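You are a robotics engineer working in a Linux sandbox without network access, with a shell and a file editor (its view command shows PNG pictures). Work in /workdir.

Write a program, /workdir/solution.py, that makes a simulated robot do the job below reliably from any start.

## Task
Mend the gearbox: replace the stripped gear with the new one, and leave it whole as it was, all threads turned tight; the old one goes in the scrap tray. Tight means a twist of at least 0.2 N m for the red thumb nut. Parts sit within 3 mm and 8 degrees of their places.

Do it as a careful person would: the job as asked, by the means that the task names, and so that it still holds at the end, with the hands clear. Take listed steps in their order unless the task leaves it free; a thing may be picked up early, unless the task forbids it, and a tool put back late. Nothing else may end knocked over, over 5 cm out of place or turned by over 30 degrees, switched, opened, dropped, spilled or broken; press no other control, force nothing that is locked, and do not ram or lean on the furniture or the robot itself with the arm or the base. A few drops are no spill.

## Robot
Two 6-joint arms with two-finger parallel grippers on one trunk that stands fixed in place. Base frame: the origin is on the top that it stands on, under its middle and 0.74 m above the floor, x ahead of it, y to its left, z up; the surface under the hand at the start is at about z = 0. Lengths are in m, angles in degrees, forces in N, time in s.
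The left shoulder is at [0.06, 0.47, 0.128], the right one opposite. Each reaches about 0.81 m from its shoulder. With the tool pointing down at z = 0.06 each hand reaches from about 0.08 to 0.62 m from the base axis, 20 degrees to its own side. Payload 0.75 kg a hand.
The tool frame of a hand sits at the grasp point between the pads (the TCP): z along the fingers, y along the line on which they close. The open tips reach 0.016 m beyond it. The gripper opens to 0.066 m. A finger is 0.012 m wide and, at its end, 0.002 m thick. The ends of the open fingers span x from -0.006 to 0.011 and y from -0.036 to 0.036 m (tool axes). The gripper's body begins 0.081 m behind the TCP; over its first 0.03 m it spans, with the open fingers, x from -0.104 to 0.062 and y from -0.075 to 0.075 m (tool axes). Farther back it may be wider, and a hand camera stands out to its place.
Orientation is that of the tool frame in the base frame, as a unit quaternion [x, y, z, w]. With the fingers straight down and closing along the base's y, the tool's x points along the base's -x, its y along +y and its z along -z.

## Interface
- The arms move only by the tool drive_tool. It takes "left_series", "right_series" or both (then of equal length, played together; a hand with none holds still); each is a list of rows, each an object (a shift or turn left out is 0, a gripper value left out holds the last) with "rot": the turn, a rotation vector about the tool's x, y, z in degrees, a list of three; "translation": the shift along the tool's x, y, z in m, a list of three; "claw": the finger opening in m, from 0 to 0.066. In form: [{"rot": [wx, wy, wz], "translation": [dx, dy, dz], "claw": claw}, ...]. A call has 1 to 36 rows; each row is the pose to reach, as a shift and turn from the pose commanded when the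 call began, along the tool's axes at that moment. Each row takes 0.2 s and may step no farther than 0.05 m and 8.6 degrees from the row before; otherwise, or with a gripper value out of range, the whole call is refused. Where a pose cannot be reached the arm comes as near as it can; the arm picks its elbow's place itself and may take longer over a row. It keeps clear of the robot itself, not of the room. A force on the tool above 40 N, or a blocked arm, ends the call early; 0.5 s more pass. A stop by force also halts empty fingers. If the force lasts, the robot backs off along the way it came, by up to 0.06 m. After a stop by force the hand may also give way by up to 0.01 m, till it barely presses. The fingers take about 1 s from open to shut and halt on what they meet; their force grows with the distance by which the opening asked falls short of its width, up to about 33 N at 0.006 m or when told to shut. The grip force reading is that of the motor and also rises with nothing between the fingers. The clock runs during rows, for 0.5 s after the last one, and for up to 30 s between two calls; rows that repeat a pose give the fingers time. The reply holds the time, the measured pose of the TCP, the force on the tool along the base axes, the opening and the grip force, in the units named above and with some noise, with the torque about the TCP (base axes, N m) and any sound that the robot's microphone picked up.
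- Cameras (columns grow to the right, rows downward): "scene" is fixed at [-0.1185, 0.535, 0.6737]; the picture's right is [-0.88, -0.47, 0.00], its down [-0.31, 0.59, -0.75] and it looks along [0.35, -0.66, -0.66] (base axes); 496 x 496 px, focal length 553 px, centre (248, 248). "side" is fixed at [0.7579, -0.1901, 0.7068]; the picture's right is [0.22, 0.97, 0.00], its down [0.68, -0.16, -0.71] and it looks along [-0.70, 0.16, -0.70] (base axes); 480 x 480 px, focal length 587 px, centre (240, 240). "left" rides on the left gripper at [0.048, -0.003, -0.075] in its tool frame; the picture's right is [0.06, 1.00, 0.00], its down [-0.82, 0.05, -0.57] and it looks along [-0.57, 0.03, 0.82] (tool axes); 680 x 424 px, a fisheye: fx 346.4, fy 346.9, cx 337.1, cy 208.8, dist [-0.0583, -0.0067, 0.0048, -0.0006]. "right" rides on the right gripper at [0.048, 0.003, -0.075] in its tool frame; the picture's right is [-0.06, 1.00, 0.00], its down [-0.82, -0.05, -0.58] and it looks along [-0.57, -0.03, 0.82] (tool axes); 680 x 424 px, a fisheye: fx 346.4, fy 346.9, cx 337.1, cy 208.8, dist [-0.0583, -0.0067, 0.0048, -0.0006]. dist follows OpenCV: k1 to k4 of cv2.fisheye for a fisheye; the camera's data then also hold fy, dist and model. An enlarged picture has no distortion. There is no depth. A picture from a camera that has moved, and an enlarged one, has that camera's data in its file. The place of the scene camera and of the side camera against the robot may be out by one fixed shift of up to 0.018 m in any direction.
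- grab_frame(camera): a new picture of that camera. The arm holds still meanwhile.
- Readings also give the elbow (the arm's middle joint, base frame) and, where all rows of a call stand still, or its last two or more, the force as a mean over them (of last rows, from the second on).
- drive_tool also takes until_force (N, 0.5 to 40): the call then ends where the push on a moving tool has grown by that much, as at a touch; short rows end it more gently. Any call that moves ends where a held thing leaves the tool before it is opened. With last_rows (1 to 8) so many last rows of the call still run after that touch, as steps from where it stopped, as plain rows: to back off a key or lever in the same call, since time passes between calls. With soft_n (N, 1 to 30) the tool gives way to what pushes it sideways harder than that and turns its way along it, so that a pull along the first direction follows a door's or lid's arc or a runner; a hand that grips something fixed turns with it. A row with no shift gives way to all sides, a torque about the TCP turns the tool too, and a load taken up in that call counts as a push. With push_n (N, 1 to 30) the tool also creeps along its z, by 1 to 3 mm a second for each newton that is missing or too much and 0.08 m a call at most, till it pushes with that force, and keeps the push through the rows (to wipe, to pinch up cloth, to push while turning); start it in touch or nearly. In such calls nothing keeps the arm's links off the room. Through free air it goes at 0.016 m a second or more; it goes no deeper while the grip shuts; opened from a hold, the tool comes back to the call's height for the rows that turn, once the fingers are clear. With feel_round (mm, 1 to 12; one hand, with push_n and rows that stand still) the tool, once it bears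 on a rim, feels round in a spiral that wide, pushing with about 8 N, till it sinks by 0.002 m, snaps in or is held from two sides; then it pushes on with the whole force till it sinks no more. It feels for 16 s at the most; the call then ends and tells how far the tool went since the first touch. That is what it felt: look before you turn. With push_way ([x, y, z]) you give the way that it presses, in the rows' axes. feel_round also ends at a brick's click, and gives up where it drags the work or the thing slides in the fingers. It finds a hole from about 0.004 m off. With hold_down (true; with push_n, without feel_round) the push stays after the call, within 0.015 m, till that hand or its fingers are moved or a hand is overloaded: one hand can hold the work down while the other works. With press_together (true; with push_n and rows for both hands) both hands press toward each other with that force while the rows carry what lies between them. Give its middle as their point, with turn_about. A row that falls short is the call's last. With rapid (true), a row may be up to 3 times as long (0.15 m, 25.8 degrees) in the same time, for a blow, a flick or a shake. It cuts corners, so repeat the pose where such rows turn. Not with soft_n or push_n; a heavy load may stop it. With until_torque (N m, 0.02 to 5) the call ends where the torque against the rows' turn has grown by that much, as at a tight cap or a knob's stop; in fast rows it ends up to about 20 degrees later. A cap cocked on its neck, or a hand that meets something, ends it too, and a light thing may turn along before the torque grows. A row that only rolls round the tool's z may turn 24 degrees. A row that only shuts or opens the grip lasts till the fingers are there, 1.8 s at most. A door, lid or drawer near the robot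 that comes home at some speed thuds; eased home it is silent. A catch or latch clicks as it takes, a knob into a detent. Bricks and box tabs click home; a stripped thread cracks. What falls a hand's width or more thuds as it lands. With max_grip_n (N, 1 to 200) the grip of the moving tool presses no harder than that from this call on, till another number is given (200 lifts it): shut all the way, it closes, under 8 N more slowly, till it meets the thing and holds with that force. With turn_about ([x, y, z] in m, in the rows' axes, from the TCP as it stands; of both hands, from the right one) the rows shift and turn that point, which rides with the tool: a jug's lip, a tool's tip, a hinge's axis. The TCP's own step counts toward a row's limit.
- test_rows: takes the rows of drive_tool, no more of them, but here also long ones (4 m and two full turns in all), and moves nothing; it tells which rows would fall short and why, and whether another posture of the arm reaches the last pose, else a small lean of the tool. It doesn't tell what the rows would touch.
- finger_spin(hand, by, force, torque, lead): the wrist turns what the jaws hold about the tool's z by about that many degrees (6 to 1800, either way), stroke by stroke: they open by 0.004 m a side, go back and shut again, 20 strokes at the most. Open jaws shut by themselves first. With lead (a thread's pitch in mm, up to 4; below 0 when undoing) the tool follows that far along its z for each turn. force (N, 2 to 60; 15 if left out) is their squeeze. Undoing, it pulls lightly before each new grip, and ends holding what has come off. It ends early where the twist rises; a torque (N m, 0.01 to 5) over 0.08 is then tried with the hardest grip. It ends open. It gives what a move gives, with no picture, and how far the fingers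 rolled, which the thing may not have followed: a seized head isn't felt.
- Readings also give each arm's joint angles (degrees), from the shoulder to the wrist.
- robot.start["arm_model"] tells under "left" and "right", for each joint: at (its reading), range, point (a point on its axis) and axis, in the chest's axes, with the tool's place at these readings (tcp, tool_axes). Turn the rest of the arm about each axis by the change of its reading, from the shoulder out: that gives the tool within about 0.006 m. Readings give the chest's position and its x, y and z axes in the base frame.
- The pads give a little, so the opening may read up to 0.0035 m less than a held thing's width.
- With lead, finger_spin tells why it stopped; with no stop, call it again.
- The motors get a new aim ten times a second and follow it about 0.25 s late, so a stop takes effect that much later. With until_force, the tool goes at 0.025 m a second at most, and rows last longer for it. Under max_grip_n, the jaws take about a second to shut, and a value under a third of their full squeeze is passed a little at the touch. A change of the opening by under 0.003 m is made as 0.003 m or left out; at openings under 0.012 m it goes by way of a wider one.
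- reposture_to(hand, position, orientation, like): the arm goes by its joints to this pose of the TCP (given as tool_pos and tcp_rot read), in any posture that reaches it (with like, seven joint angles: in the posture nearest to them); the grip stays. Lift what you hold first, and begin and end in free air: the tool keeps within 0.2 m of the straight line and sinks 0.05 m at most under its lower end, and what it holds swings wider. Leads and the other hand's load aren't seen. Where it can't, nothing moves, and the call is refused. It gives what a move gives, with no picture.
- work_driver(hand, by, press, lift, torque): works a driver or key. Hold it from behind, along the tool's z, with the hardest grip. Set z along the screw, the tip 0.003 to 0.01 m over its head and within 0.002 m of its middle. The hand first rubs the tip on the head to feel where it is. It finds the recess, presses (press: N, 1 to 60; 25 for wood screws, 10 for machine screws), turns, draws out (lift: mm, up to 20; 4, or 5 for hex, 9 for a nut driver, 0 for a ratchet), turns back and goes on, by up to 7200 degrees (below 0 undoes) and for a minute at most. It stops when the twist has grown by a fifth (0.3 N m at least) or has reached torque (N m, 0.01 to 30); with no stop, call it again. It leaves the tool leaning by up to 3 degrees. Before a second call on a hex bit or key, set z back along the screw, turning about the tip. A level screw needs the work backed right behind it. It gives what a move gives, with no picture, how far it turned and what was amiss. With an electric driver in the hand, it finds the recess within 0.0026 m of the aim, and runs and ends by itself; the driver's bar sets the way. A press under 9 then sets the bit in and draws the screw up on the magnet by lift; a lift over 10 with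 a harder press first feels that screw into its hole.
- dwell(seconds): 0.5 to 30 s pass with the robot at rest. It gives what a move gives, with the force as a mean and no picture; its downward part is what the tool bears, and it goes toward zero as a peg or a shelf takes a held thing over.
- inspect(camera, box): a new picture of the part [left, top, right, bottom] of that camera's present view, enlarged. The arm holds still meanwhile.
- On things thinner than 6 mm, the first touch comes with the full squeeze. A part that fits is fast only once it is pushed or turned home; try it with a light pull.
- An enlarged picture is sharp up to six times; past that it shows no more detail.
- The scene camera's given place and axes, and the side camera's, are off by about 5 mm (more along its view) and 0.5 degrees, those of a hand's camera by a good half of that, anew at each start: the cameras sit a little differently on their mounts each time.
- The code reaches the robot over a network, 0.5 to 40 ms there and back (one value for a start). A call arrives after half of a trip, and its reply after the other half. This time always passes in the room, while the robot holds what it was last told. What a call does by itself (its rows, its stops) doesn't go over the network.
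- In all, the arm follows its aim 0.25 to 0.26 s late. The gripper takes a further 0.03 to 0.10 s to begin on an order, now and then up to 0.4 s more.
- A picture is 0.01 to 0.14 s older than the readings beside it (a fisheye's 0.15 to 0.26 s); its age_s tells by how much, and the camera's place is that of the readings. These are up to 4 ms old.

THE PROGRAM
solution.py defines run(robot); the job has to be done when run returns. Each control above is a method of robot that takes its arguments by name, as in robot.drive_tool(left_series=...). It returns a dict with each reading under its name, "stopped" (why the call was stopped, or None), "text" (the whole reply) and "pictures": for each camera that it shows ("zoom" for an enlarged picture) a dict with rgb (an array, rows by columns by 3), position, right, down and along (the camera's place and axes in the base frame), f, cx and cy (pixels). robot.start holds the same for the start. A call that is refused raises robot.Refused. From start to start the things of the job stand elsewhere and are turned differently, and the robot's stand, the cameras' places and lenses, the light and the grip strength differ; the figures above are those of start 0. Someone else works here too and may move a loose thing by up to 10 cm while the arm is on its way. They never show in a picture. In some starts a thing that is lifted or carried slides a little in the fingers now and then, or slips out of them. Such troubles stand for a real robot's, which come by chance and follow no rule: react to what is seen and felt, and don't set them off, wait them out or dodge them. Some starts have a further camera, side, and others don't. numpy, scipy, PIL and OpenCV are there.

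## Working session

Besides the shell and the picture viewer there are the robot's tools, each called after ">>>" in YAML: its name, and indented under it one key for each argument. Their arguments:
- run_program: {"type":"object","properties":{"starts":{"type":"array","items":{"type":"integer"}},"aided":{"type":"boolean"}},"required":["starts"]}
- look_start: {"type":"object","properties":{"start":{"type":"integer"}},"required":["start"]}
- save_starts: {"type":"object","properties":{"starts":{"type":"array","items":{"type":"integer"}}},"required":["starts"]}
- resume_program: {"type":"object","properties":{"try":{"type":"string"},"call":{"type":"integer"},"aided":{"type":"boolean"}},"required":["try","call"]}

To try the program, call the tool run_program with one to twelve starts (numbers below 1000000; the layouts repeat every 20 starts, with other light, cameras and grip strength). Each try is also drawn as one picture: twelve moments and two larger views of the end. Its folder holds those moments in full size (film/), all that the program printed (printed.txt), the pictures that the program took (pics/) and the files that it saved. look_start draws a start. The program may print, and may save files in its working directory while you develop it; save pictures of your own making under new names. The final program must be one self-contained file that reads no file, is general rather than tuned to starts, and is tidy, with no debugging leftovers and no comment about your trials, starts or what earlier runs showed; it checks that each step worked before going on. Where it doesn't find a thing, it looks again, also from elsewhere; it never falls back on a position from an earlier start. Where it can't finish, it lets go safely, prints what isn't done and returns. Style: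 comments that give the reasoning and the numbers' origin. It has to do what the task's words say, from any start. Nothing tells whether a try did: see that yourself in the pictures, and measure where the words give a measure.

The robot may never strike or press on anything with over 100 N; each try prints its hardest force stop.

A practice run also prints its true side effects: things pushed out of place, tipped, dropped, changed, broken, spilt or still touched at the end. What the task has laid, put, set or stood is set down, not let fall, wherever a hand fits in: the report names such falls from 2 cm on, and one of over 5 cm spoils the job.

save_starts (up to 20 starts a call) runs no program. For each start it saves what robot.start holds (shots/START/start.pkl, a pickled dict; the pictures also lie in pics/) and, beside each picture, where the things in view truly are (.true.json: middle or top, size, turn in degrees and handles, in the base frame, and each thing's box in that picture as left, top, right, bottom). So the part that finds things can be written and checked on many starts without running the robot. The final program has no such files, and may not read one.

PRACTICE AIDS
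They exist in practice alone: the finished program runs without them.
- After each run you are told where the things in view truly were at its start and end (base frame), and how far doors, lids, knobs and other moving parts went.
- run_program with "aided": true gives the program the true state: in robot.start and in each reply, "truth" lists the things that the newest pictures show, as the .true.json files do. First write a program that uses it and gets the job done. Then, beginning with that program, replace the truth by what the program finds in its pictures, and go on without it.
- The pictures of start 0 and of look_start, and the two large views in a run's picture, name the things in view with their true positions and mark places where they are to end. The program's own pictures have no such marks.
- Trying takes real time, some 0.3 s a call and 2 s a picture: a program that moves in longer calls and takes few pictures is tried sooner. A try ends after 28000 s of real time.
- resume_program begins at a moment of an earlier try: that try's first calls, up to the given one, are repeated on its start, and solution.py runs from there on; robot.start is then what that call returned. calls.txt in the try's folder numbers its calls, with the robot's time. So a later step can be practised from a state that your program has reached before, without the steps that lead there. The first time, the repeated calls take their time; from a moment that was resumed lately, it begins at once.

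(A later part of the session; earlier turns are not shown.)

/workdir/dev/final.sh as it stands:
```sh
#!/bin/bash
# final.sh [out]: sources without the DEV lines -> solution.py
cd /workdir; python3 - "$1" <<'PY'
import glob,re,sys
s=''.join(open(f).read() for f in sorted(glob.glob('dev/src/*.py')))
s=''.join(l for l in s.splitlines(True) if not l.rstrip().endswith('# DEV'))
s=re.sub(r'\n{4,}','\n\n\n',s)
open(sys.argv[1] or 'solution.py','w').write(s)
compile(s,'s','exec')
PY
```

```bash
cd /workdir/dev; sed -n 331,630p src/80_job.py
```

```text
        part.upturned = False
        self.hold(taker, part, label_ahead(view, pose) if kind is BRIDGE else pose)
        giver.line(giver.tool @ frame(at=-STAND_OFF * UP), 0.01, touching=True)

    def draw_off(self, part):
        """Lifts a part off its shaft or studs, after a light pull has shown that it is free."""
        arm, start = part.hand, part.hand.tool
        arm.line(raised(start, 0.006 + 2 * arm.give()), 0.002, touching=True)
        self.check(arm)
        if arm.tool[2, 3] - start[2, 3] < 0.003:
            arm.line(start, 0.003, touching=True)
            self.let_go(part, True)
            raise Trouble(f"the {part.name} is still fast")
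        arm.line(raised(start, part.model.pin_top + 0.008 - part.seat[2, 3]), 0.004, touching=True, rest=0)
        self.check(arm)

    def lower(self, part, over, bottom):
        """Leads the held part down until it stands, pushing harder only where it sticks. Gives its height.

        over(height) is the tool's pose with the part's underside at that height.
        """
        arm, pushes = part.hand, 1
        height = lambda: self.pose_of(part)[2, 3]
        arm.line(over(bottom + 0.001), 0.004, touching=True)
        for _ in range(8):
            self.check(arm)
            if arm.force[2] > 25:  # more than the joints' friction accounts for
                break
            before, give = height(), arm.give()
            arm.line(over(before - pushes * give), 0.002, touching=True, rest=1)
            if before - height() < 0.35 * give:
                pushes += 1
                if height() < bottom + 0.0015 or pushes > 3:
                    break
        self.check(arm)
        say("   lowered", mm(height() - bottom), arm.force)  # DEV
        return height()

    def let_go(self, part, seated):
        """Opens the fingers and lifts them clear."""
        arm, pose = part.hand, self.pose_of(part)
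        arm.grip(part.model.across + SPARE_OPENING)
        part.hand, part.seated, part.pose, part.askew = None, seated, flat(*pose[:3, 3], yaw_of(pose)), part.upturned
        arm.line(raised(arm.tool, self.clear_height(part)), 0.008, touching=True)

    def set_down(self, part, goals):
        """Stands the held part on the mat or in the tray."""
        arm, site = part.hand, self.choose_site(part, goals(part))
        if site is None:
            self.bad_poses.clear()
            if goals == self.tray_sites:
                self.set_down(part, self.parking_sites)
            raise Trouble(f"the {part.name} cannot be set down with this grip")
        over = lambda height: raised(site, height - site[2, 3]) @ inverse(part.in_hand)
        self.travel(arm, over(0.1))  # from this high, the camera sees past the load to its place
        view = self.look(arm)
        if goals == self.tray_sites:
            pose = self.sight_part(view, self.tray, 0.012)
            if pose is None:
                self.mislay(self.tray)
            site[:2, 3] += pose[:2, 3] - self.tray.pose[:2, 3]
            self.tray.pose = flat(*pose[:2, 3], 0, yaw_of(pose))
        elif not self.ground.looks_bare(view, site, part.model):
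            self.bad_spots.append(site[:2, 3])
            raise Trouble(f"the place for the {part.name} is taken")
        arm.line(over(site[2, 3] + 0.04), rest=0)
        self.check(arm)
        arm.line(over(site[2, 3] + 0.012), 0.005, touching=True, rest=0)
        self.check(arm)
        if self.lower(part, over, site[2, 3]) > site[2, 3] + 0.005:
            self.bad_spots.append(site[:2, 3])
            raise Trouble(f"something is under the {part.name}")
        self.let_go(part, False)
        part.pose[2, 3] = site[2, 3]
        pose = self.sight_part(self.look(arm), part)
        if pose is None:
            self.mislay(part)
        part.pose = pose

    def put_on(self, part):
        """Threads the held part onto its shaft or studs and leads it down to its seat."""
        arm, model = part.hand, part.model
        site = self.choose_site(part, self.seat_sites(part))
        if site is None:
            self.set_down(part, self.parking_sites)
            raise Trouble(f"the {part.name} needs another grip")
        local = inverse(self.gearbox()) @ site
        over = lambda height: self.gearbox() @ raised(local, height - local[2, 3]) @ inverse(part.in_hand)
        self.travel(arm, over(model.pin_top + 0.012))
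        for attempt in range(5):
            view = self.look(arm)
            if view.load_seen or attempt > 1:  # if glare hides the part, its last known place in the fingers must do
                arm.line(over(model.pin_top + 0.003), 0.005)
                arm.settle(over(model.pin_top + 0.003), 0.0007)
                self.check(arm)
                # The chamfers lead the part in from about 2.5 mm off. If it stands on the pin's end, it stays high.
                arm.line(over(model.pin_top - 0.003 - 2 * arm.give()), 0.002, touching=True)
                self.check(arm)
                say("   caught", mm(self.pose_of(part)[2, 3] - model.pin_top), arm.force, view.gearbox_seen)  # DEV
                if self.pose_of(part)[2, 3] < model.pin_top - 0.0035:
                    break
            arm.line(over(model.pin_top + 0.008), 0.004)
        else:
            self.set_down(part, self.parking_sites)
            raise Trouble(f"the {part.name} does not go on")
        bottom = resting_height(part)
        if self.lower(part, over, bottom) > bottom + 0.008:
            self.bad_poses.append(arm.tool)
            arm.line(over(model.pin_top + 0.008), 0.004, touching=True)
            raise Trouble(f"the {part.name} sticks on its way down")
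        self.let_go(part, True)
        pose = self.sight_part(self.look(arm), part, 0.002, 0.008)
        if pose is None:
            self.mislay(part)
        if pose[2, 3] > bottom + 0.003:
            raise Trouble(f"the {part.name} is not down on its seat")

    def bring(self, part, goals):
        """Takes a part from wherever it is and puts it on one of the goals."""
        if goals == self.tray_sites and self.tray.pose is None:
            self.search(self.tray)
        if self.pose_of(part) is None:
            self.search(part)
            if part.seated and goals == self.seat_sites:
                return
        if part.askew and goals != self.tray_sites:
            # A grip taken at a slant or in the air is too rough for threading, so the part first stands on the mat.
            if not part.hand:
                self.take(part, self.parking_sites)
            if part.upturned:
                self.hand_over(part)
            self.set_down(part, self.parking_sites)
            if goals == self.parking_sites:
                return
        if not part.hand:
            self.take(part, goals)
        if goals == self.seat_sites:
            self.put_on(part)
        else:
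            self.set_down(part, goals)

    # ------------------------------------------------------------ the thumb nuts

    def straddle(self, nut):
        """Brings the open fingers round a nut. Gives the arm, its poses through a stroke, and the nut's height."""
        arm, tools = self.choose_strokes(nut)
        planned, middle = self.gearbox(), len(tools) // 2
        self.travel(arm, raised(tools[middle], 0.03), NUT.across + SPARE_OPENING)
        pose = self.sight_part(self.look(arm), nut, 0.002, 0.008)
        if pose is None:
            self.mislay(nut)
        tools = self.gearbox() @ inverse(planned) @ tools
        arm.line(raised(tools[middle], 0.02), 0.01)
        arm.settle(raised(tools[middle], 0.02), 0.0012)
        arm.line(tools[middle], 0.005)
        arm.settle(tools[middle])
        self.check(arm)
        self.belief.loosen("case", [0.0005, 0.0005, 0.2 * DEG])  # the twist will shift the case between its blocks
        return arm, tools, pose[2, 3]

    def swing(self, arm, tools, holding):
        """Turns the hand about the stud through these poses, holding the nut or open, and checks that it stayed on."""
        width = NUT.across + SPARE_OPENING * (not holding)
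        claw = None if abs(arm.width - width) < 0.004 else 0 if holding else width
        path = arm.joints_for(tools)
        if tilt_of(tools[0] @ frame(hand_turn(0))) < 1.5 * DEG:
            # An upright hand only rolls, which may go three times as fast.
            # While open, it first makes good what the thread has dragged it along.
            stand = (arm.q if holding or norm(gap(tools[-1], arm.tool)[:3]) < 0.0015 else path[-1])[:5]
            path = [np.r_[stand, roll] for roll in (arm.q[5], path[-1, 5])]
        arm.follow(path, touching=holding, rest=int(not holding), claw=claw)
        if not holding and norm(gap(tools[-1], arm.tool)[:3]) > 0.003:
            arm.settle(tools[-1], 0.0015, 3)
        self.check(arm)
        if abs(arm.width - width) > 0.003 or norm(gap(tools[-1], arm.tool)[:3]) > 0.006:
            self.leave_nut(arm)
            raise Trouble("the fingers came off the nut")

    def leave_nut(self, arm):
        arm.grip(NUT.across + SPARE_OPENING)
        arm.line(raised(arm.tool, 0.03), 0.008, touching=True)

    def take_off(self, nut):
        if nut.seated:
            arm, tools, _ = self.straddle(nut)
            self.swing(arm, tools[len(tools) // 2::-1], False)
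            # Off the thread a nut just spins, so spare turns do no harm.
            for _ in range(int(np.ceil((THREAD_TURNS + 0.8) * len(TURNS) / (len(tools) - 1)))):
                self.swing(arm, tools[1:], True)
                self.swing(arm, tools[-2::-1], False)
            self.leave_nut(arm)
            pose = self.sight_part(self.look(arm), nut, 0.002, 0.008)
            if pose is not None and pose[2, 3] < THREAD_START - 0.003:
                raise Trouble(f"the {nut.name} has not come up its thread")
        self.bring(nut, self.parking_sites)

    def fasten(self, nut):
        free = 0
        if not nut.seated:
            self.bring(nut, self.seat_sites)
            free = THREAD_TURNS - 0.7
        arm, tools, _ = self.straddle(nut)
        self.swing(arm, tools[len(tools) // 2:], False)
        tight = self.screw_down(arm, tools[::-1], free)
        self.leave_nut(arm)
        pose = self.sight_part(self.look(arm), nut, 0.002, 0.008)
        if not tight or pose is None or pose[2, 3] > BRIDGE_TOP + 0.003:
            raise Trouble(f"the {nut.name} is not tight on the bridge")

    def screw_down(self, arm, tools, free):
        """Turns the nut stroke by stroke, the first `free` turns without a pause. Says whether it got tight."""
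        # What the reading shows with the nut running free; a lean brings more joints' friction into it.
        friction = 0.05 + 0.22 * np.sin(tilt_of(tools[0] @ frame(hand_turn(0))))
        last, at, turned, twists = len(tools) - 1, 0, 0, [0]
        while turned < (THREAD_TURNS + 2) * len(TURNS):
            if at == last:
                self.swing(arm, tools[-2::-1], False)
                at = 0
            # On the bridge the twist grows by 0.011 N m a degree: steps of 22
            # degrees cannot overshoot the mark, and steps of 7.5 then find it.
            steps = min(last if turned + last <= free * len(TURNS) else 3 if twists[-1] < 0.1 else 1, last - at)
            self.swing(arm, tools[at + 1:at + 1 + steps], True)
            at, turned = at + steps, turned + steps
            twists.append(arm.torque[2] - friction)
            say("   twist", turned * 7.5, round(twists[-1], 2), mm(arm.width), mm(gap(arm.tool, tools[at])[:3]))  # DEV
            # Either the mark is reached, or the pads slip short of it but above what is asked.
            if twists[-1] > TIGHT and twists[-2] > 0.1 or len(twists) > 8 and np.median(twists[-8:]) > 0.24:
                return True
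        return False

    # ------------------------------------------------------------ the whole

    def withdraw(self):
        for arm in self.arms:
            self.rest(arm)

    def plan_steps(self):
        """The job as (description, action, arguments).

        The gears overlap, so they come off from the top and go back from the bottom.
        """
        stack = [self.bridge, self.output, self.middle]
        return [("find the gearbox", self.survey, ())] \
            + [(f"take the {nut.name} off", self.take_off, (nut,)) for nut in self.nuts] \
            + [(f"take the {part.name} off", self.bring, (part, self.parking_sites)) for part in stack] \
            + [("put the stripped gear in the scrap tray", self.bring, (self.old, self.tray_sites))] \
            + [(f"put the {part.name} on", self.bring, (part, self.seat_sites)) for part in [self.new] + stack[::-1]] \
            + [(f"screw the {nut.name} tight", self.fasten, (nut,)) for nut in self.nuts] \
            + [("draw the hands clear", self.withdraw, ())]

    def persist(self, action, arguments=()):
        """Runs an action, and takes it up again from wherever a mishap leaves it. Says whether it got done."""
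        for _ in range(TRIES):
            try:
                action(*arguments)
                self.bad_poses.clear()
                return True
            except (Trouble, self.robot.Refused) as trouble:
                print(f"Trouble: {trouble}.")
        return False

    def mend(self):
        while self.steps and self.persist(*self.steps[0][1:]):
            self.steps.pop(0)
            self.stage()  # DEV

    def free_hands(self):
        for part in self.parts:
            if part.hand:
                self.set_down(part, self.parking_sites)

    def lay_down(self, part):
        """The last resort for a held part: straight down, 6 mm at a time, until it bears on something."""
        arm, before = part.hand, np.inf
        while before - arm.tool[2, 3] > 0.002:
            before = arm.tool[2, 3]
            arm.line(raised(arm.tool, -0.006), touching=True)
        self.let_go(part, False)

    def give_up(self):
        if not self.persist(self.free_hands):
            for part in self.parts:
                if part.hand:
                    self.persist(self.lay_down, (part,))
        self.persist(self.withdraw)
        print("Not done: " + "; ".join(step[0] for step in self.steps[:-1] or self.steps) + ".")


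def run(robot):
    mender = Mender(robot)
    mender.mend()
    if mender.steps:
        mender.give_up()
    else:
        print("The gearbox has its new gear and is shut tight; the stripped gear is in the scrap tray.")
```

```bash
cd /workdir; dev/final.sh; awk 'length>120' solution.py | wc -l; grep -n "DEV\|say(\|LOG\|open(\|\.fits\|debug" solution.py | head; python3 -m pyflakes solution.py 2>&1 | head; wc -l solution.py; cp solution.py /tmp/final_050.py; rm -rf /tmp/src_050; cp -r dev/src /tmp/src_050; md5sum solution.py
```

```text
0
python3.13: No module named pyflakes
2172 solution.py
10f68841c407e0743e2fc64e996c38a0  solution.py
```

>>> run_program:
  starts: [161,162,163,164,165,166,167,168,169,170,171,172]
  aided: false

```text
start 161: the program ran to its end; ended at 1245 s after 526 calls; force stops 0; side effects: none; picture: runs/050_start161/film.png
truly, at the start (base frame, m): new gear middle [0.083, -0.117, 0.011], turned 14.0 degrees; middle gear middle [0.15, 0.048, 0.042], turned -90.0 degrees; output gear middle [0.15, 0.012, 0.053], turned -90.0 degrees; bearing bridge middle [0.15, 0.05, 0.07], turned -90.0 degrees; red thumb nut middle [0.15, 0.134, 0.081], turned -90.0 degrees; red thumb nut middle [0.15, -0.034, 0.081], turned -90.0 degrees; stripped gear middle [0.15, 0.084, 0.031], turned -90.0 degrees; scrap tray top [0.093, 0.277, 0.004], turned -73.0 degrees; parts bin middle [0.4, -0.5, 0.043], turned -88.0 degrees; hex bolt middle [0.388, -0.466, 0.009], turned -90.0 degrees; hex bolt middle [0.41, -0.466, 0.009], turned -86.0 degrees; hex bolt middle [0.369, -0.53, 0.009], turned -87.0 degrees; hex bolt middle [0.476, -0.464, 0.009], turned -89.0 degrees; limit switch middle [0.325, 0.56, 0.013], turned -93.0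 degrees; limit switch middle [0.384, 0.56, 0.013], turned -94.0 degrees; parts bin middle [0.4, 0.6, 0.043], turned -92.0 degrees
truly, at the end (base frame, m): new gear middle [0.15, 0.084, 0.031], turned 75.0 degrees; middle gear middle [0.15, 0.048, 0.042], turned -91.0 degrees; output gear middle [0.15, 0.012, 0.053], turned -106.0 degrees; bearing bridge middle [0.15, 0.05, 0.069], turned -90.0 degrees; red thumb nut middle [0.151, 0.134, 0.081], turned -177.0 degrees; red thumb nut middle [0.149, -0.034, 0.081], turned -121.0 degrees; stripped gear middle [0.093, 0.277, 0.015], turned -150.0 degrees; scrap tray top [0.093, 0.277, 0.004], turned -73.0 degrees; hex bolt middle [0.388, -0.466, 0.009], turned -90.0 degrees; parts bin middle [0.4, -0.5, 0.043], turned -88.0 degrees; hex bolt middle [0.369, -0.53, 0.009], turned -87.0 degrees; hex bolt middle [0.41, -0.466, 0.009], turned -86.0 degrees; limit switch middle [0.384, 0.56, 0.013], turned -94.0 degrees; parts bin middle [0.4, 0.6, 0.043], turned -92.0 degrees; hex bolt middle [0.476, -0.464, 0.009], turned -89.0 degrees; scrap tray middle [0.093, 0.277, 0.015], turned -73.0 degrees
Trouble: the bridge is not where it was.
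The gearbox has its new gear and is shut tight; the stripped gear is in the scrap tray.

start 162: the program ran to its end; ended at 952 s after 464 calls; force stops 0; side effects: none; picture: runs/050_start162/film.png
truly, at the start (base frame, m): new gear middle [0.307, -0.239, 0.011], turned 139.0 degrees; middle gear middle [0.2, -0.052, 0.042], turned -90.0 degrees; output gear middle [0.2, -0.088, 0.053], turned -90.0 degrees; bearing bridge middle [0.2, -0.05, 0.07], turned -90.0 degrees; red thumb nut middle [0.2, 0.034, 0.081], turned -90.0 degrees; red thumb nut middle [0.2, -0.134, 0.081], turned -90.0 degrees; stripped gear middle [0.2, -0.016, 0.031], turned -90.0 degrees; scrap tray top [0.209, 0.219, 0.004], turned -57.0 degrees; leaflet middle [0.464, -0.039, 0.133], turned -90.0 degrees; gearbox case middle [0.231, -0.05, 0.05], turned -90.0 degrees; scrap tray middle [0.209, 0.219, 0.015], turned -57.0 degrees
truly, at the end (base frame, m): new gear middle [0.2, -0.016, 0.031], turned 150.0 degrees; middle gear middle [0.2, -0.052, 0.042], turned -98.0 degrees; output gear middle [0.2, -0.088, 0.053], turned -91.0 degrees; bearing bridge middle [0.2, -0.05, 0.069], turned -90.0 degrees; red thumb nut middle [0.201, 0.034, 0.081], turned -130.0 degrees; red thumb nut middle [0.199, -0.134, 0.081], turned -114.0 degrees; stripped gear middle [0.211, 0.217, 0.015], turned -76.0 degrees; scrap tray top [0.209, 0.219, 0.004], turned -57.0 degrees; parts bin middle [0.45, 0.5, 0.043], turned -92.0 degrees; scrap tray middle [0.209, 0.219, 0.015], turned -57.0 degrees; parts bin middle [0.45, -0.6, 0.043], turned -88.0 degrees; hex bolt middle [0.419, -0.63, 0.009], turned -87.0 degrees
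The gearbox has its new gear and is shut tight; the stripped gear is in the scrap tray.

start 163: the program ran to its end; ended at 1016 s after 512 calls; force stops 0; side effects: none; picture: runs/050_start163/film.png
truly, at the start (base frame, m): new gear middle [0.249, -0.145, 0.011], turned -93.0 degrees; middle gear middle [0.25, 0.048, 0.042], turned -90.0 degrees; output gear middle [0.25, 0.012, 0.053], turned -90.0 degrees; bearing bridge middle [0.25, 0.05, 0.07], turned -90.0 degrees; red thumb nut middle [0.25, 0.134, 0.081], turned -90.0 degrees; red thumb nut middle [0.25, -0.034, 0.081], turned -90.0 degrees; stripped gear middle [0.25, 0.084, 0.031], turned -90.0 degrees; scrap tray top [0.27, 0.26, 0.004], turned -105.0 degrees; leaflet middle [0.487, 0.028, 0.133], turned -93.0 degrees; scrap tray middle [0.27, 0.26, 0.015], turned -105.0 degrees; gearbox case middle [0.281, 0.05, 0.05], turned -90.0 degrees; limit switch middle [0.425, 0.56, 0.013], turned -93.0 degrees; parts bin middle [0.5, 0.6, 0.043], turned -92.0 degrees; limit switch middle [0.427, 0.645, 0.013], turned -90.0 degrees
truly, at the end (base frame, m): new gear middle [0.25, 0.084, 0.031], turned 112.0 degrees; middle gear middle [0.25, 0.048, 0.042], turned -91.0 degrees; output gear middle [0.25, 0.012, 0.053], turned -83.0 degrees; bearing bridge middle [0.25, 0.049, 0.069], turned -90.0 degrees; red thumb nut middle [0.251, 0.134, 0.081], turned -110.0 degrees; red thumb nut middle [0.249, -0.034, 0.081], turned -121.0 degrees; stripped gear middle [0.271, 0.259, 0.015], turned -76.0 degrees; scrap tray top [0.27, 0.26, 0.004], turned -105.0 degrees; scrap tray middle [0.27, 0.26, 0.015], turned -105.0 degrees; hex bolt middle [0.469, -0.53, 0.009], turned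 -87.0 degrees; hex bolt middle [0.488, -0.466, 0.009], turned -90.0 degrees; parts bin middle [0.5, -0.5, 0.043], turned -88.0 degrees; hex bolt middle [0.51, -0.466, 0.009], turned -86.0 degrees; limit switch middle [0.427, 0.645, 0.013], turned -90.0 degrees; parts bin middle [0.5, 0.6, 0.043], turned -92.0 degrees; hex bolt middle [0.576, -0.464, 0.009], turned -89.0 degrees
The gearbox has its new gear and is shut tight; the stripped gear is in the scrap tray.

start 164: the program ran to its end; ended at 991 s after 485 calls; force stops 0; side effects: none; picture: runs/050_start164/film.png
truly, at the start (base frame, m): new gear middle [0.295, -0.184, 0.011], turned -100.0 degrees; middle gear middle [0.3, -0.002, 0.042], turned -90.0 degrees; output gear middle [0.3, -0.038, 0.053], turned -90.0 degrees; bearing bridge middle [0.3, 0.0, 0.07], turned -90.0 degrees; red thumb nut middle [0.3, 0.084, 0.081], turned -90.0 degrees; red thumb nut middle [0.3, -0.084, 0.081], turned -90.0 degrees; stripped gear middle [0.3, 0.034, 0.031], turned -90.0 degrees; scrap tray top [0.324, 0.216, 0.004], turned -68.0 degrees; scrap tray middle [0.324, 0.216, 0.015], turned -68.0 degrees; gearbox case middle [0.331, 0.0, 0.05], turned -90.0 degrees; leaflet middle [0.561, 0.115, 0.133], turned -91.0 degrees
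truly, at the end (base frame, m): new gear middle [0.3, 0.034, 0.031], turned 146.0 degrees; middle gear middle [0.3, -0.002, 0.042], turned -75.0 degrees; output gear middle [0.3, -0.038, 0.053], turned -98.0 degrees; bearing bridge middle [0.3, 0.0, 0.069], turned -90.0 degrees; red thumb nut middle [0.301, 0.084, 0.081], turned -133.0 degrees; red thumb nut middle [0.299, -0.084, 0.081], turned -170.0 degrees; stripped gear middle [0.325, 0.216, 0.015], turned -76.0 degrees; scrap tray top [0.324, 0.216, 0.004], turned -68.0 degrees; scrap tray middle [0.324, 0.216, 0.015], turned -68.0 degrees; hex bolt middle [0.537, -0.517, 0.009], turned -90.0 degrees; hex bolt middle [0.519, -0.58, 0.009], turned -87.0 degrees; parts bin middle [0.55, -0.55, 0.043], turned -88.0 degrees; parts bin middle [0.55, 0.55, 0.043], turned -92.0 degrees; hex bolt middle [0.56, -0.516, 0.009], turned -86.0 degrees
The gearbox has its new gear and is shut tight; the stripped gear is in the scrap tray.

start 165: the program ran to its end; ended at 1037 s after 512 calls; force stops 0; side effects: none; picture: runs/050_start165/film.png
truly, at the start (base frame, m): new gear middle [0.292, -0.244, 0.011], turned 29.0 degrees; middle gear middle [0.25, -0.052, 0.042], turned -90.0 degrees; output gear middle [0.25, -0.088, 0.053], turned -90.0 degrees; bearing bridge middle [0.25, -0.05, 0.07], turned -90.0 degrees; red thumb nut middle [0.25, 0.034, 0.081], turned -90.0 degrees; red thumb nut middle [0.25, -0.134, 0.081], turned -90.0 degrees; stripped gear middle [0.25, -0.016, 0.031], turned -90.0 degrees; scrap tray top [0.261, 0.246, 0.004], turned -73.0 degrees; scrap tray middle [0.261, 0.246, 0.015], turned -73.0 degrees; gearbox case middle [0.281, -0.05, 0.05], turned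 -90.0 degrees; leaflet middle [0.494, -0.003, 0.133], turned -88.0 degrees
truly, at the end (base frame, m): new gear middle [0.25, -0.016, 0.031], turned 59.0 degrees; middle gear middle [0.25, -0.052, 0.042], turned -98.0 degrees; output gear middle [0.25, -0.088, 0.053], turned -99.0 degrees; bearing bridge middle [0.25, -0.05, 0.069], turned -90.0 degrees; red thumb nut middle [0.251, 0.034, 0.081], turned -146.0 degrees; red thumb nut middle [0.249, -0.134, 0.081], turned -113.0 degrees; stripped gear middle [0.264, 0.249, 0.015], turned -70.0 degrees; scrap tray top [0.261, 0.246, 0.004], turned -73.0 degrees; scrap tray middle [0.261, 0.246, 0.015], turned -73.0 degrees; parts bin middle [0.5, 0.5, 0.043], turned -92.0 degrees; parts bin middle [0.5, -0.6, 0.043], turned -88.0 degrees; hex bolt middle [0.576, -0.564, 0.009], turned -89.0 degrees
Trouble: the new gear is not where it was.
The gearbox has its new gear and is shut tight; the stripped gear is in the scrap tray.

start 166: the program ran to its end; ended at 1119 s after 562 calls; force stops 0; side effects: none; picture: runs/050_start166/film.png
truly, at the start (base frame, m): new gear middle [0.249, -0.255, 0.011], turned -145.0 degrees; middle gear middle [0.2, -0.002, 0.042], turned -90.0 degrees; output gear middle [0.2, -0.038, 0.053], turned -90.0 degrees; bearing bridge middle [0.2, 0.0, 0.07], turned -90.0 degrees; red thumb nut middle [0.2, 0.084, 0.081], turned -90.0 degrees; red thumb nut middle [0.2, -0.084, 0.081], turned -90.0 degrees; stripped gear middle [0.2, 0.034, 0.031], turned -90.0 degrees; scrap tray top [0.21, 0.286, 0.004], turned -79.0 degrees; leaflet middle [0.453, -0.069, 0.133], turned -86.0 degrees; scrap tray middle [0.21, 0.286, 0.015], turned -79.0 degrees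; gearbox case middle [0.231, 0.0, 0.05], turned -90.0 degrees
truly, at the end (base frame, m): new gear middle [0.2, 0.034, 0.031], turned -110.0 degrees; middle gear middle [0.2, -0.002, 0.042], turned -105.0 degrees; output gear middle [0.2, -0.038, 0.053], turned -68.0 degrees; bearing bridge middle [0.2, 0.0, 0.069], turned -90.0 degrees; red thumb nut middle [0.2, 0.084, 0.081], turned -136.0 degrees; red thumb nut middle [0.2, -0.084, 0.081], turned -103.0 degrees; stripped gear middle [0.207, 0.282, 0.015], turned -67.0 degrees; scrap tray top [0.21, 0.286, 0.004], turned -79.0 degrees; scrap tray middle [0.21, 0.286, 0.015], turned -79.0 degrees; hex bolt middle [0.437, -0.517, 0.009], turned -90.0 degrees; limit switch middle [0.378, 0.595, 0.013], turned -90.0 degrees; hex bolt middle [0.419, -0.58, 0.009], turned -87.0 degrees; parts bin middle [0.45, -0.55, 0.043], turned -88.0 degrees; hex bolt middle [0.46, -0.516, 0.009], turned -86.0 degrees; parts bin middle [0.45, 0.55, 0.043], turned -92.0 degrees; hex bolt middle [0.526, -0.514, 0.009], turned -89.0 degrees
Trouble: the new gear is not where it was.
Trouble: the second nut has tipped in the fingers.
Trouble: the second nut needs another grip.
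The gearbox has its new gear and is shut tight; the stripped gear is in the scrap tray.

start 167: the program ran to its end; ended at 1248 s after 540 calls; force stops 0; side effects: none; picture: runs/050_start167/film.png
truly, at the start (base frame, m): new gear middle [0.088, -0.306, 0.011], turned 105.0 degrees; middle gear middle [0.15, -0.052, 0.042], turned -90.0 degrees; output gear middle [0.15, -0.088, 0.053], turned -90.0 degrees; bearing bridge middle [0.15, -0.05, 0.07], turned -90.0 degrees; red thumb nut middle [0.15, 0.034, 0.081], turned -90.0 degrees; red thumb nut middle [0.15, -0.134, 0.081], turned -90.0 degrees; stripped gear middle [0.15, -0.016, 0.031], turned -90.0 degrees; scrap tray top [0.131, 0.163, 0.004], turned -76.0 degrees; leaflet middle [0.375, -0.102, 0.133], turned -85.0 degrees; gearbox case middle [0.181, -0.05, 0.05], turned -90.0 degrees; scrap tray middle [0.131, 0.163, 0.015], turned -76.0 degrees
truly, at the end (base frame, m): new gear middle [0.15, -0.015, 0.031], turned -35.0 degrees; middle gear middle [0.15, -0.052, 0.042], turned -97.0 degrees; output gear middle [0.15, -0.088, 0.053], turned -91.0 degrees; bearing bridge middle [0.15, -0.05, 0.069], turned -90.0 degrees; red thumb nut middle [0.15, 0.034, 0.081], turned 173.0 degrees; red thumb nut middle [0.149, -0.134, 0.081], turned -75.0 degrees; stripped gear middle [0.131, 0.16, 0.015], turned -8.0 degrees; scrap tray top [0.131, 0.163, 0.004], turned -76.0 degrees; limit switch middle [0.328, 0.545, 0.013], turned -90.0 degrees; parts bin middle [0.4, 0.5, 0.043], turned -92.0 degrees; parts bin middle [0.4, -0.6, 0.043], turned -88.0 degrees; hex bolt middle [0.369, -0.63, 0.009], turned -87.0 degrees; leaflet middle [0.375, -0.102, 0.133], turned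 -85.0 degrees; scrap tray middle [0.131, 0.163, 0.015], turned -76.0 degrees
The gearbox has its new gear and is shut tight; the stripped gear is in the scrap tray.

start 168: the program ran to its end; ended at 1405 s after 548 calls; force stops 0; side effects: none; picture: runs/050_start168/film.png
truly, at the start (base frame, m): new gear middle [0.032, -0.095, 0.011], turned -27.0 degrees; middle gear middle [0.15, -0.052, 0.042], turned -90.0 degrees; output gear middle [0.15, -0.088, 0.053], turned -90.0 degrees; bearing bridge middle [0.15, -0.05, 0.07], turned -90.0 degrees; red thumb nut middle [0.15, 0.034, 0.081], turned -90.0 degrees; red thumb nut middle [0.15, -0.134, 0.081], turned -90.0 degrees; stripped gear middle [0.15, -0.016, 0.031], turned -90.0 degrees; scrap tray top [0.159, 0.248, 0.004], turned -125.0 degrees; leaflet middle [0.377, -0.105, 0.133], turned -90.0 degrees; gearbox case middle [0.181, -0.05, 0.05], turned -90.0 degrees; scrap tray middle [0.159, 0.248, 0.015], turned -125.0 degrees; parts bin middle [0.4, 0.5, 0.043], turned -92.0 degrees; limit switch middle [0.328, 0.545, 0.013], turned -90.0 degrees
truly, at the end (base frame, m): new gear middle [0.15, -0.016, 0.031], turned 10.0 degrees; middle gear middle [0.15, -0.052, 0.042], turned -85.0 degrees; output gear middle [0.15, -0.088, 0.053], turned -110.0 degrees; bearing bridge middle [0.15, -0.05, 0.069], turned -91.0 degrees; red thumb nut middle [0.151, 0.034, 0.081], turned -147.0 degrees; red thumb nut middle [0.149, -0.134, 0.081], turned -91.0 degrees; stripped gear middle [0.159, 0.246, 0.015], turned -51.0 degrees; scrap tray top [0.159, 0.248, 0.004], turned -125.0 degrees; parts bin middle [0.4, 0.5, 0.043], turned -92.0 degrees; hex bolt middle [0.387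, -0.566, 0.009], turned -90.0 degrees; parts bin middle [0.4, -0.6, 0.043], turned -88.0 degrees; scrap tray middle [0.159, 0.248, 0.015], turned -125.0 degrees; hex bolt middle [0.369, -0.63, 0.009], turned -87.0 degrees; leaflet middle [0.377, -0.105, 0.133], turned -90.0 degrees
The gearbox has its new gear and is shut tight; the stripped gear is in the scrap tray.

start 169: the program ran to its end; ended at 1014 s after 488 calls; force stops 0; side effects: none; picture: runs/050_start169/film.png
truly, at the start (base frame, m): new gear middle [0.186, -0.323, 0.011], turned 93.0 degrees; middle gear middle [0.2, -0.102, 0.042], turned -90.0 degrees; output gear middle [0.2, -0.138, 0.053], turned -90.0 degrees; bearing bridge middle [0.2, -0.1, 0.07], turned -90.0 degrees; red thumb nut middle [0.2, -0.016, 0.081], turned -90.0 degrees; red thumb nut middle [0.2, -0.184, 0.081], turned -90.0 degrees; stripped gear middle [0.2, -0.066, 0.031], turned -90.0 degrees; scrap tray top [0.175, 0.174, 0.004], turned -93.0 degrees; gearbox case middle [0.231, -0.1, 0.05], turned -90.0 degrees; leaflet middle [0.451, -0.12, 0.133], turned -94.0 degrees; scrap tray middle [0.175, 0.174, 0.015], turned -93.0 degrees; parts bin middle [0.45, -0.65, 0.043], turned -88.0 degrees; hex bolt middle [0.419, -0.68, 0.009], turned -87.0 degrees
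truly, at the end (base frame, m): new gear middle [0.2, -0.066, 0.031], turned 112.0 degrees; middle gear middle [0.2, -0.102, 0.042], turned -91.0 degrees; output gear middle [0.2, -0.138, 0.053], turned -91.0 degrees; bearing bridge middle [0.2, -0.1, 0.069], turned -90.0 degrees; red thumb nut middle [0.201, -0.016, 0.081], turned 27.0 degrees; red thumb nut middle [0.199, -0.184, 0.081], turned -115.0 degrees; stripped gear middle [0.176, 0.173, 0.015], turned 157.0 degrees; scrap tray top [0.175, 0.174, 0.004], turned -93.0 degrees; parts bin middle [0.45, 0.45, 0.043], turned -92.0 degrees; parts bin middle [0.45, -0.65, 0.043], turned -88.0 degrees; scrap tray middle [0.175, 0.174, 0.015], turned -93.0 degrees; leaflet middle [0.451, -0.12, 0.133], turned -94.0 degrees; gearbox case middle [0.231, -0.1, 0.05], turned -90.0 degrees
Trouble: the first nut has tipped in the fingers.
The gearbox has its new gear and is shut tight; the stripped gear is in the scrap tray.

start 170: the program ran to its end; ended at 988 s after 488 calls; force stops 0; side effects: none; picture: runs/050_start170/film.png
truly, at the start (base frame, m): new gear middle [0.391, -0.214, 0.011], turned 148.0 degrees; middle gear middle [0.35, -0.052, 0.042], turned -90.0 degrees; output gear middle [0.35, -0.088, 0.053], turned -90.0 degrees; bearing bridge middle [0.35, -0.05, 0.07], turned -90.0 degrees; red thumb nut middle [0.35, 0.034, 0.081], turned -90.0 degrees; red thumb nut middle [0.35, -0.134, 0.081], turned -90.0 degrees; stripped gear middle [0.35, -0.016, 0.031], turned -90.0 degrees; scrap tray top [0.306, 0.227, 0.004], turned -72.0 degrees; scrap tray middle [0.306, 0.227, 0.015], turned -72.0 degrees; gearbox case middle [0.381, -0.05, 0.05], turned -90.0 degrees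; leaflet middle [0.605, -0.066, 0.133], turned -90.0 degrees
truly, at the end (base frame, m): new gear middle [0.35, -0.016, 0.031], turned 172.0 degrees; middle gear middle [0.35, -0.052, 0.042], turned -90.0 degrees; output gear middle [0.35, -0.088, 0.053], turned -83.0 degrees; bearing bridge middle [0.35, -0.05, 0.069], turned -91.0 degrees; red thumb nut middle [0.351, 0.034, 0.081], turned -112.0 degrees; red thumb nut middle [0.349, -0.134, 0.081], turned -128.0 degrees; stripped gear middle [0.308, 0.227, 0.015], turned 121.0 degrees; scrap tray top [0.306, 0.227, 0.004], turned -72.0 degrees; scrap tray middle [0.306, 0.227, 0.015], turned -72.0 degrees; hex bolt middle [0.587, -0.567, 0.009], turned -90.0 degrees; parts bin middle [0.6, 0.5, 0.043], turned -92.0 degrees; hex bolt middle [0.569, -0.63, 0.009], turned -87.0 degrees; hex bolt middle [0.61, -0.566, 0.009], turned -86.0 degrees; parts bin middle [0.6, -0.6, 0.043], turned -88.0 degrees
The gearbox has its new gear and is shut tight; the stripped gear is in the scrap tray.

start 171: the program ran to its end; ended at 1411 s after 551 calls; force stops 0; side effects: none; picture: runs/050_start171/film.png
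truly, at the start (base frame, m): new gear middle [0.184, -0.276, 0.011], turned -41.0 degrees; middle gear middle [0.15, -0.052, 0.042], turned -90.0 degrees; output gear middle [0.15, -0.088, 0.053], turned -90.0 degrees; bearing bridge middle [0.15, -0.05, 0.07], turned -90.0 degrees; red thumb nut middle [0.15, 0.034, 0.081], turned -90.0 degrees; red thumb nut middle [0.15, -0.134, 0.081], turned -90.0 degrees; stripped gear middle [0.15, -0.016, 0.031], turned -90.0 degrees; scrap tray top [0.094, 0.231, 0.004], turned -59.0 degrees; leaflet middle [0.386, 0.006, 0.133], turned -93.0 degrees; gearbox case middle [0.181, -0.05, 0.05], turned -90.0 degrees; scrap tray middle [0.094, 0.231, 0.015], turned -59.0 degrees
truly, at the end (base frame, m): new gear middle [0.15, -0.016, 0.031], turned -91.0 degrees; middle gear middle [0.15, -0.052, 0.042], turned 164.0 degrees; output gear middle [0.15, -0.088, 0.053], turned 179.0 degrees; bearing bridge middle [0.15, -0.05, 0.069], turned -91.0 degrees; red thumb nut middle [0.151, 0.034, 0.081], turned -125.0 degrees; red thumb nut middle [0.149, -0.134, 0.081], turned -91.0 degrees; stripped gear middle [0.093, 0.23, 0.015], turned -150.0 degrees; scrap tray top [0.094, 0.231, 0.004], turned -59.0 degrees; limit switch middle [0.327, 0.545, 0.013], turned -90.0 degrees; parts bin middle [0.4, 0.5, 0.043], turned -92.0 degrees; parts bin middle [0.4, -0.6, 0.043], turned -88.0 degrees; hex bolt middle [0.369, -0.63, 0.009], turned -87.0 degrees; scrap tray middle [0.094, 0.231, 0.015], turned -59.0 degrees
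Trouble: the new gear is not where it was.
The gearbox has its new gear and is shut tight; the stripped gear is in the scrap tray.

start 172: the program ran to its end; ended at 1508 s after 597 calls; force stops 0; side effects: none; picture: runs/050_start172/film.png
truly, at the start (base frame, m): new gear middle [0.12, -0.255, 0.011], turned 164.0 degrees; middle gear middle [0.1, -0.102, 0.042], turned -90.0 degrees; output gear middle [0.1, -0.138, 0.053], turned -90.0 degrees; bearing bridge middle [0.1, -0.1, 0.07], turned -90.0 degrees; red thumb nut middle [0.1, -0.016, 0.081], turned -90.0 degrees; red thumb nut middle [0.1, -0.184, 0.081], turned -90.0 degrees; stripped gear middle [0.1, -0.066, 0.031], turned -90.0 degrees; scrap tray top [0.182, 0.135, 0.004], turned -96.0 degrees; parts bin middle [0.35, 0.45, 0.043], turned -92.0 degrees; limit switch middle [0.278, 0.495, 0.013], turned -90.0 degrees; limit switch middle [0.275, 0.41, 0.013], turned -93.0 degrees; limit switch middle [0.334, 0.409, 0.013], turned -94.0 degrees; limit switch middle [0.422, 0.405, 0.013], turned -89.0 degrees; leaflet middle [0.36, -0.117, 0.133], turned -91.0 degrees; parts bin middle [0.35, -0.65, 0.043], turned -88.0 degrees; hex bolt middle [0.319, -0.68, 0.009], turned -87.0 degrees
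truly, at the end (base frame, m): new gear middle [0.1, -0.066, 0.031], turned 111.0 degrees; middle gear middle [0.1, -0.102, 0.042], turned -106.0 degrees; output gear middle [0.1, -0.138, 0.053], turned -106.0 degrees; bearing bridge middle [0.1, -0.1, 0.069], turned -90.0 degrees; red thumb nut middle [0.101, -0.016, 0.081], turned -121.0 degrees; red thumb nut middle [0.099, -0.184, 0.081], turned -109.0 degrees; stripped gear middle [0.182, 0.138, 0.015], turned 179.0 degrees; scrap tray top [0.182, 0.135, 0.004], turned -96.0 degrees; limit switch middle [0.275, 0.41, 0.013], turned -93.0 degrees; limit switch middle [0.278, 0.495, 0.013], turned -90.0 degrees; parts bin middle [0.35, 0.45, 0.043], turned -92.0 degrees; limit switch middle [0.334, 0.409, 0.013], turned -94.0 degrees; limit switch middle [0.422, 0.405, 0.013], turned -89.0 degrees; parts bin middle [0.35, -0.65, 0.043], turned -88.0 degrees; hex bolt middle [0.319, -0.68, 0.009], turned -87.0 degrees; leaflet middle [0.36, -0.117, 0.133], turned -91.0 degrees
The gearbox has its new gear and is shut tight; the stripped gear is in the scrap tray.
```

```bash
cd /workdir; ls runs/050_start166; tail -25 runs/050_start166/calls.txt | cut -c1-220
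```

```text
calls.txt
film
film.png
pics
printed.txt
solution.py
538 1063.9 s drive_tool
539 1067.0 s drive_tool
540 1070.3 s drive_tool
541 1073.5 s drive_tool
542 1076.8 s drive_tool
543 1079.9 s drive_tool
544 1083.3 s drive_tool
545 1086.6 s drive_tool
546 1089.9 s drive_tool
547 1091.7 s drive_tool
548 1093.0 s drive_tool
549 1094.1 s drive_tool
550 1095.2 s drive_tool
551 1096.6 s drive_tool
552 1097.7 s drive_tool
553 1099.0 s drive_tool
554 1100.4 s drive_tool
555 1103.7 s drive_tool
556 1105.4 s drive_tool
557 1106.6 s drive_tool
558 1107.7 s drive_tool
559 1109.6 s drive_tool
560 1110.6 s dwell
561 1110.7 s grab_frame
562 1118.6 s drive_tool
```

View /workdir/runs/050_start166/film.png

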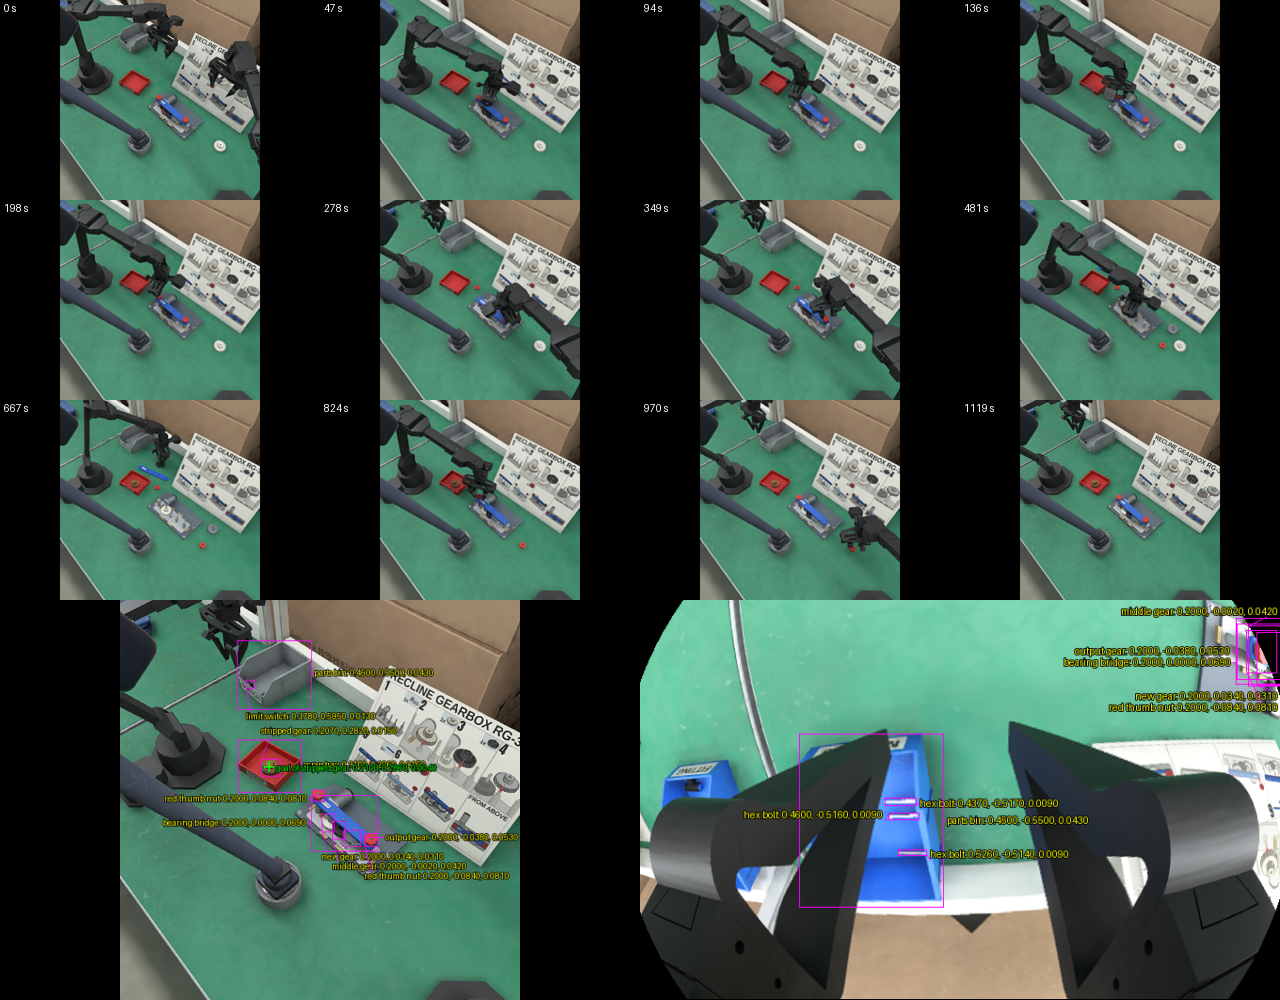

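```bash
cd /workdir; ls shots | sort -n | tr '\n' ' '; echo; cat dev/disc.py | head -50; cat /tmp/gain.py
```

```text
0 1 2 3 4 5 6 7 8 9 10 11 12 13 14 15 16 17 18 19 
"""offline: survey (fingers, discover, tray, new gear) on the first pictures of earlier runs, at several gains"""
import os,sys
os.environ['OMP_NUM_THREADS']=os.environ['OPENBLAS_NUM_THREADS']='1'
exec(open('/workdir/dev/dbg.py').read())
cv2.setNumThreads(1)
say=lambda *a:None
class R: pass
def runs():
    out={}
    for d in sorted(glob.glob('/workdir/runs/0*_start*')):
        if int(d.split('/')[-1][:3])>=28 and len(glob.glob(d+'/pics/00[3-6]_left.png')) and len(glob.glob(d+'/pics/0[0-6]?_*.png'))>14 and '048_' not in d: out[int(d.split('start')[1])]=d
    return out
def mkview(M,f,gain):
    p=load(f); p['rgb']=np.clip(p['rgb']*gain,0,255).astype('uint8'); v=View(p); a=M.arms[0 if 'left' in f else 1]
    v.arm,v.width=a,0.066; v.q=a.q=a.chain.joints(v.pose@inverse(a.mount)); M.place_camera(v); hide_fingers(v,a.tool,0.066); return v
def one(s,d,gain):
    r=R(); r.start=pickle.load(open('/workdir/shots/%d/start.pkl'%(s%20),'rb')); M=Mender(r)
    fs=sorted(f for f in glob.glob(d+'/pics/0[0-9][0-9]_*.png') if '/000_' not in f)[:12]
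    views=[];fg=0
    for f in fs[:6]: views.append(mkview(M,f,gain)); fg+=M.sight_fingers(views[-1])
    for v in views: M.place_camera(v)
    if not M.discover_gearbox(views): return 'NOT FOUND fingers %d'%fg
    sh=[]
    for v in views: M.place_camera(v); M.sight_gearbox(v) or M.discover_gearbox([v])
    for f in fs[6:]:
        v=mkview(M,f,gain); views.append(v); fg+=M.sight_fingers(v); ok=M.sight_gearbox(v) or M.discover_gearbox([v]); sh.append(round(float(v.fits[-1].share),2))
    M.map_bench(views); np.save('/tmp/h_%s_%d_%g.npy'%(os.environ.get('TAG','new'),s,gain),M.ground.heights)
    return 'fingers %d shares %s tray %s new %s bare %d'%(fg,sh,M.tray.pose is not None and mm(M.tray.pose[:2,3]).round(),M.new.pose is not None and mm(M.new.pose[:2,3]).round(),M.ground.ever_bare.sum()//100)
if __name__=='__main__':
    rs=runs(); gains=[float(g) for g in sys.argv[1].split(',')]
    for s in [int(a) for a in sys.argv[2:]] or rs:
        for g in gains: print(s,g,one(s,rs[s],g),flush=True)
def sabotage(robot,M,say):
    init=View.__init__
    def i(s,picture):
        p=dict(picture); p['rgb']=np.clip(p['rgb']*GAIN,0,255).astype('uint8'); init(s,p)
    View.__init__=i
```

>>> save_starts:
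  starts: [300,301,302,303,304,305,306,307,308,309,310,311,312,313,314,315,316,317,318,319]

```text
shots/300: start.pkl, pics/000_scene.true.json, pics/000_right.true.json, pics/000_left.true.json, pics/000_side.true.json
shots/301: start.pkl, pics/000_scene.true.json, pics/000_right.true.json, pics/000_left.true.json, pics/000_side.true.json
shots/302: start.pkl, pics/000_scene.true.json, pics/000_right.true.json, pics/000_left.true.json, pics/000_side.true.json
shots/303: start.pkl, pics/000_scene.true.json, pics/000_right.true.json, pics/000_left.true.json, pics/000_side.true.json
shots/304: start.pkl, pics/000_scene.true.json, pics/000_right.true.json, pics/000_left.true.json, pics/000_side.true.json
shots/305: start.pkl, pics/000_scene.true.json, pics/000_right.true.json, pics/000_left.true.json, pics/000_side.true.json
shots/306: start.pkl, pics/000_scene.true.json, pics/000_right.true.json, pics/000_left.true.json, pics/000_side.true.json
shots/307: start.pkl, pics/000_scene.true.json, pics/000_right.true.json, pics/000_left.true.json, pics/000_side.true.json
shots/308: start.pkl, pics/000_scene.true.json, pics/000_right.true.json, pics/000_left.true.json, pics/000_side.true.json
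shots/309: start.pkl, pics/000_scene.true.json, pics/000_right.true.json, pics/000_left.true.json, pics/000_side.true.json
shots/310: start.pkl, pics/000_scene.true.json, pics/000_right.true.json, pics/000_left.true.json, pics/000_side.true.json
shots/311: start.pkl, pics/000_scene.true.json, pics/000_right.true.json, pics/000_left.true.json, pics/000_side.true.json
shots/312: start.pkl, pics/000_scene.true.json, pics/000_right.true.json, pics/000_left.true.json, pics/000_side.true.json
shots/313: start.pkl, pics/000_scene.true.json, pics/000_right.true.json, pics/000_left.true.json, pics/000_side.true.json
shots/314: start.pkl, pics/000_scene.true.json, pics/000_right.true.json, pics/000_left.true.json, pics/000_side.true.json
shots/315: start.pkl, pics/000_scene.true.json, pics/000_right.true.json, pics/000_left.true.json, pics/000_side.true.json
shots/316: start.pkl, pics/000_scene.true.json, pics/000_right.true.json, pics/000_left.true.json, pics/000_side.true.json
shots/317: start.pkl, pics/000_scene.true.json, pics/000_right.true.json, pics/000_left.true.json, pics/000_side.true.json
shots/318: start.pkl, pics/000_scene.true.json, pics/000_right.true.json, pics/000_left.true.json, pics/000_side.true.json
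shots/319: start.pkl, pics/000_scene.true.json, pics/000_right.true.json, pics/000_left.true.json, pics/000_side.true.json
```

>>> save_starts:
  starts: [320,321,322,323,324,325,326,327,328,329,330,331,332,333,334,335,336,337,338,339]

```text
shots/320: start.pkl, pics/000_scene.true.json, pics/000_right.true.json, pics/000_left.true.json, pics/000_side.true.json
shots/321: start.pkl, pics/000_scene.true.json, pics/000_right.true.json, pics/000_left.true.json, pics/000_side.true.json
shots/322: start.pkl, pics/000_scene.true.json, pics/000_right.true.json, pics/000_left.true.json, pics/000_side.true.json
shots/323: start.pkl, pics/000_scene.true.json, pics/000_right.true.json, pics/000_left.true.json, pics/000_side.true.json
shots/324: start.pkl, pics/000_scene.true.json, pics/000_right.true.json, pics/000_left.true.json, pics/000_side.true.json
shots/325: start.pkl, pics/000_scene.true.json, pics/000_right.true.json, pics/000_left.true.json, pics/000_side.true.json
shots/326: start.pkl, pics/000_scene.true.json, pics/000_right.true.json, pics/000_left.true.json, pics/000_side.true.json
shots/327: start.pkl, pics/000_scene.true.json, pics/000_right.true.json, pics/000_left.true.json, pics/000_side.true.json
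shots/328: start.pkl, pics/000_scene.true.json, pics/000_right.true.json, pics/000_left.true.json, pics/000_side.true.json
shots/329: start.pkl, pics/000_scene.true.json, pics/000_right.true.json, pics/000_left.true.json, pics/000_side.true.json
shots/330: start.pkl, pics/000_scene.true.json, pics/000_right.true.json, pics/000_left.true.json, pics/000_side.true.json
shots/331: start.pkl, pics/000_scene.true.json, pics/000_right.true.json, pics/000_left.true.json, pics/000_side.true.json
shots/332: start.pkl, pics/000_scene.true.json, pics/000_right.true.json, pics/000_left.true.json, pics/000_side.true.json
shots/333: start.pkl, pics/000_scene.true.json, pics/000_right.true.json, pics/000_left.true.json, pics/000_side.true.json
shots/334: start.pkl, pics/000_scene.true.json, pics/000_right.true.json, pics/000_left.true.json, pics/000_side.true.json
shots/335: start.pkl, pics/000_scene.true.json, pics/000_right.true.json, pics/000_left.true.json, pics/000_side.true.json
shots/336: start.pkl, pics/000_scene.true.json, pics/000_right.true.json, pics/000_left.true.json, pics/000_side.true.json
shots/337: start.pkl, pics/000_scene.true.json, pics/000_right.true.json, pics/000_left.true.json, pics/000_side.true.json
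shots/338: start.pkl, pics/000_scene.true.json, pics/000_right.true.json, pics/000_left.true.json, pics/000_side.true.json
shots/339: start.pkl, pics/000_scene.true.json, pics/000_right.true.json, pics/000_left.true.json, pics/000_side.true.json
```

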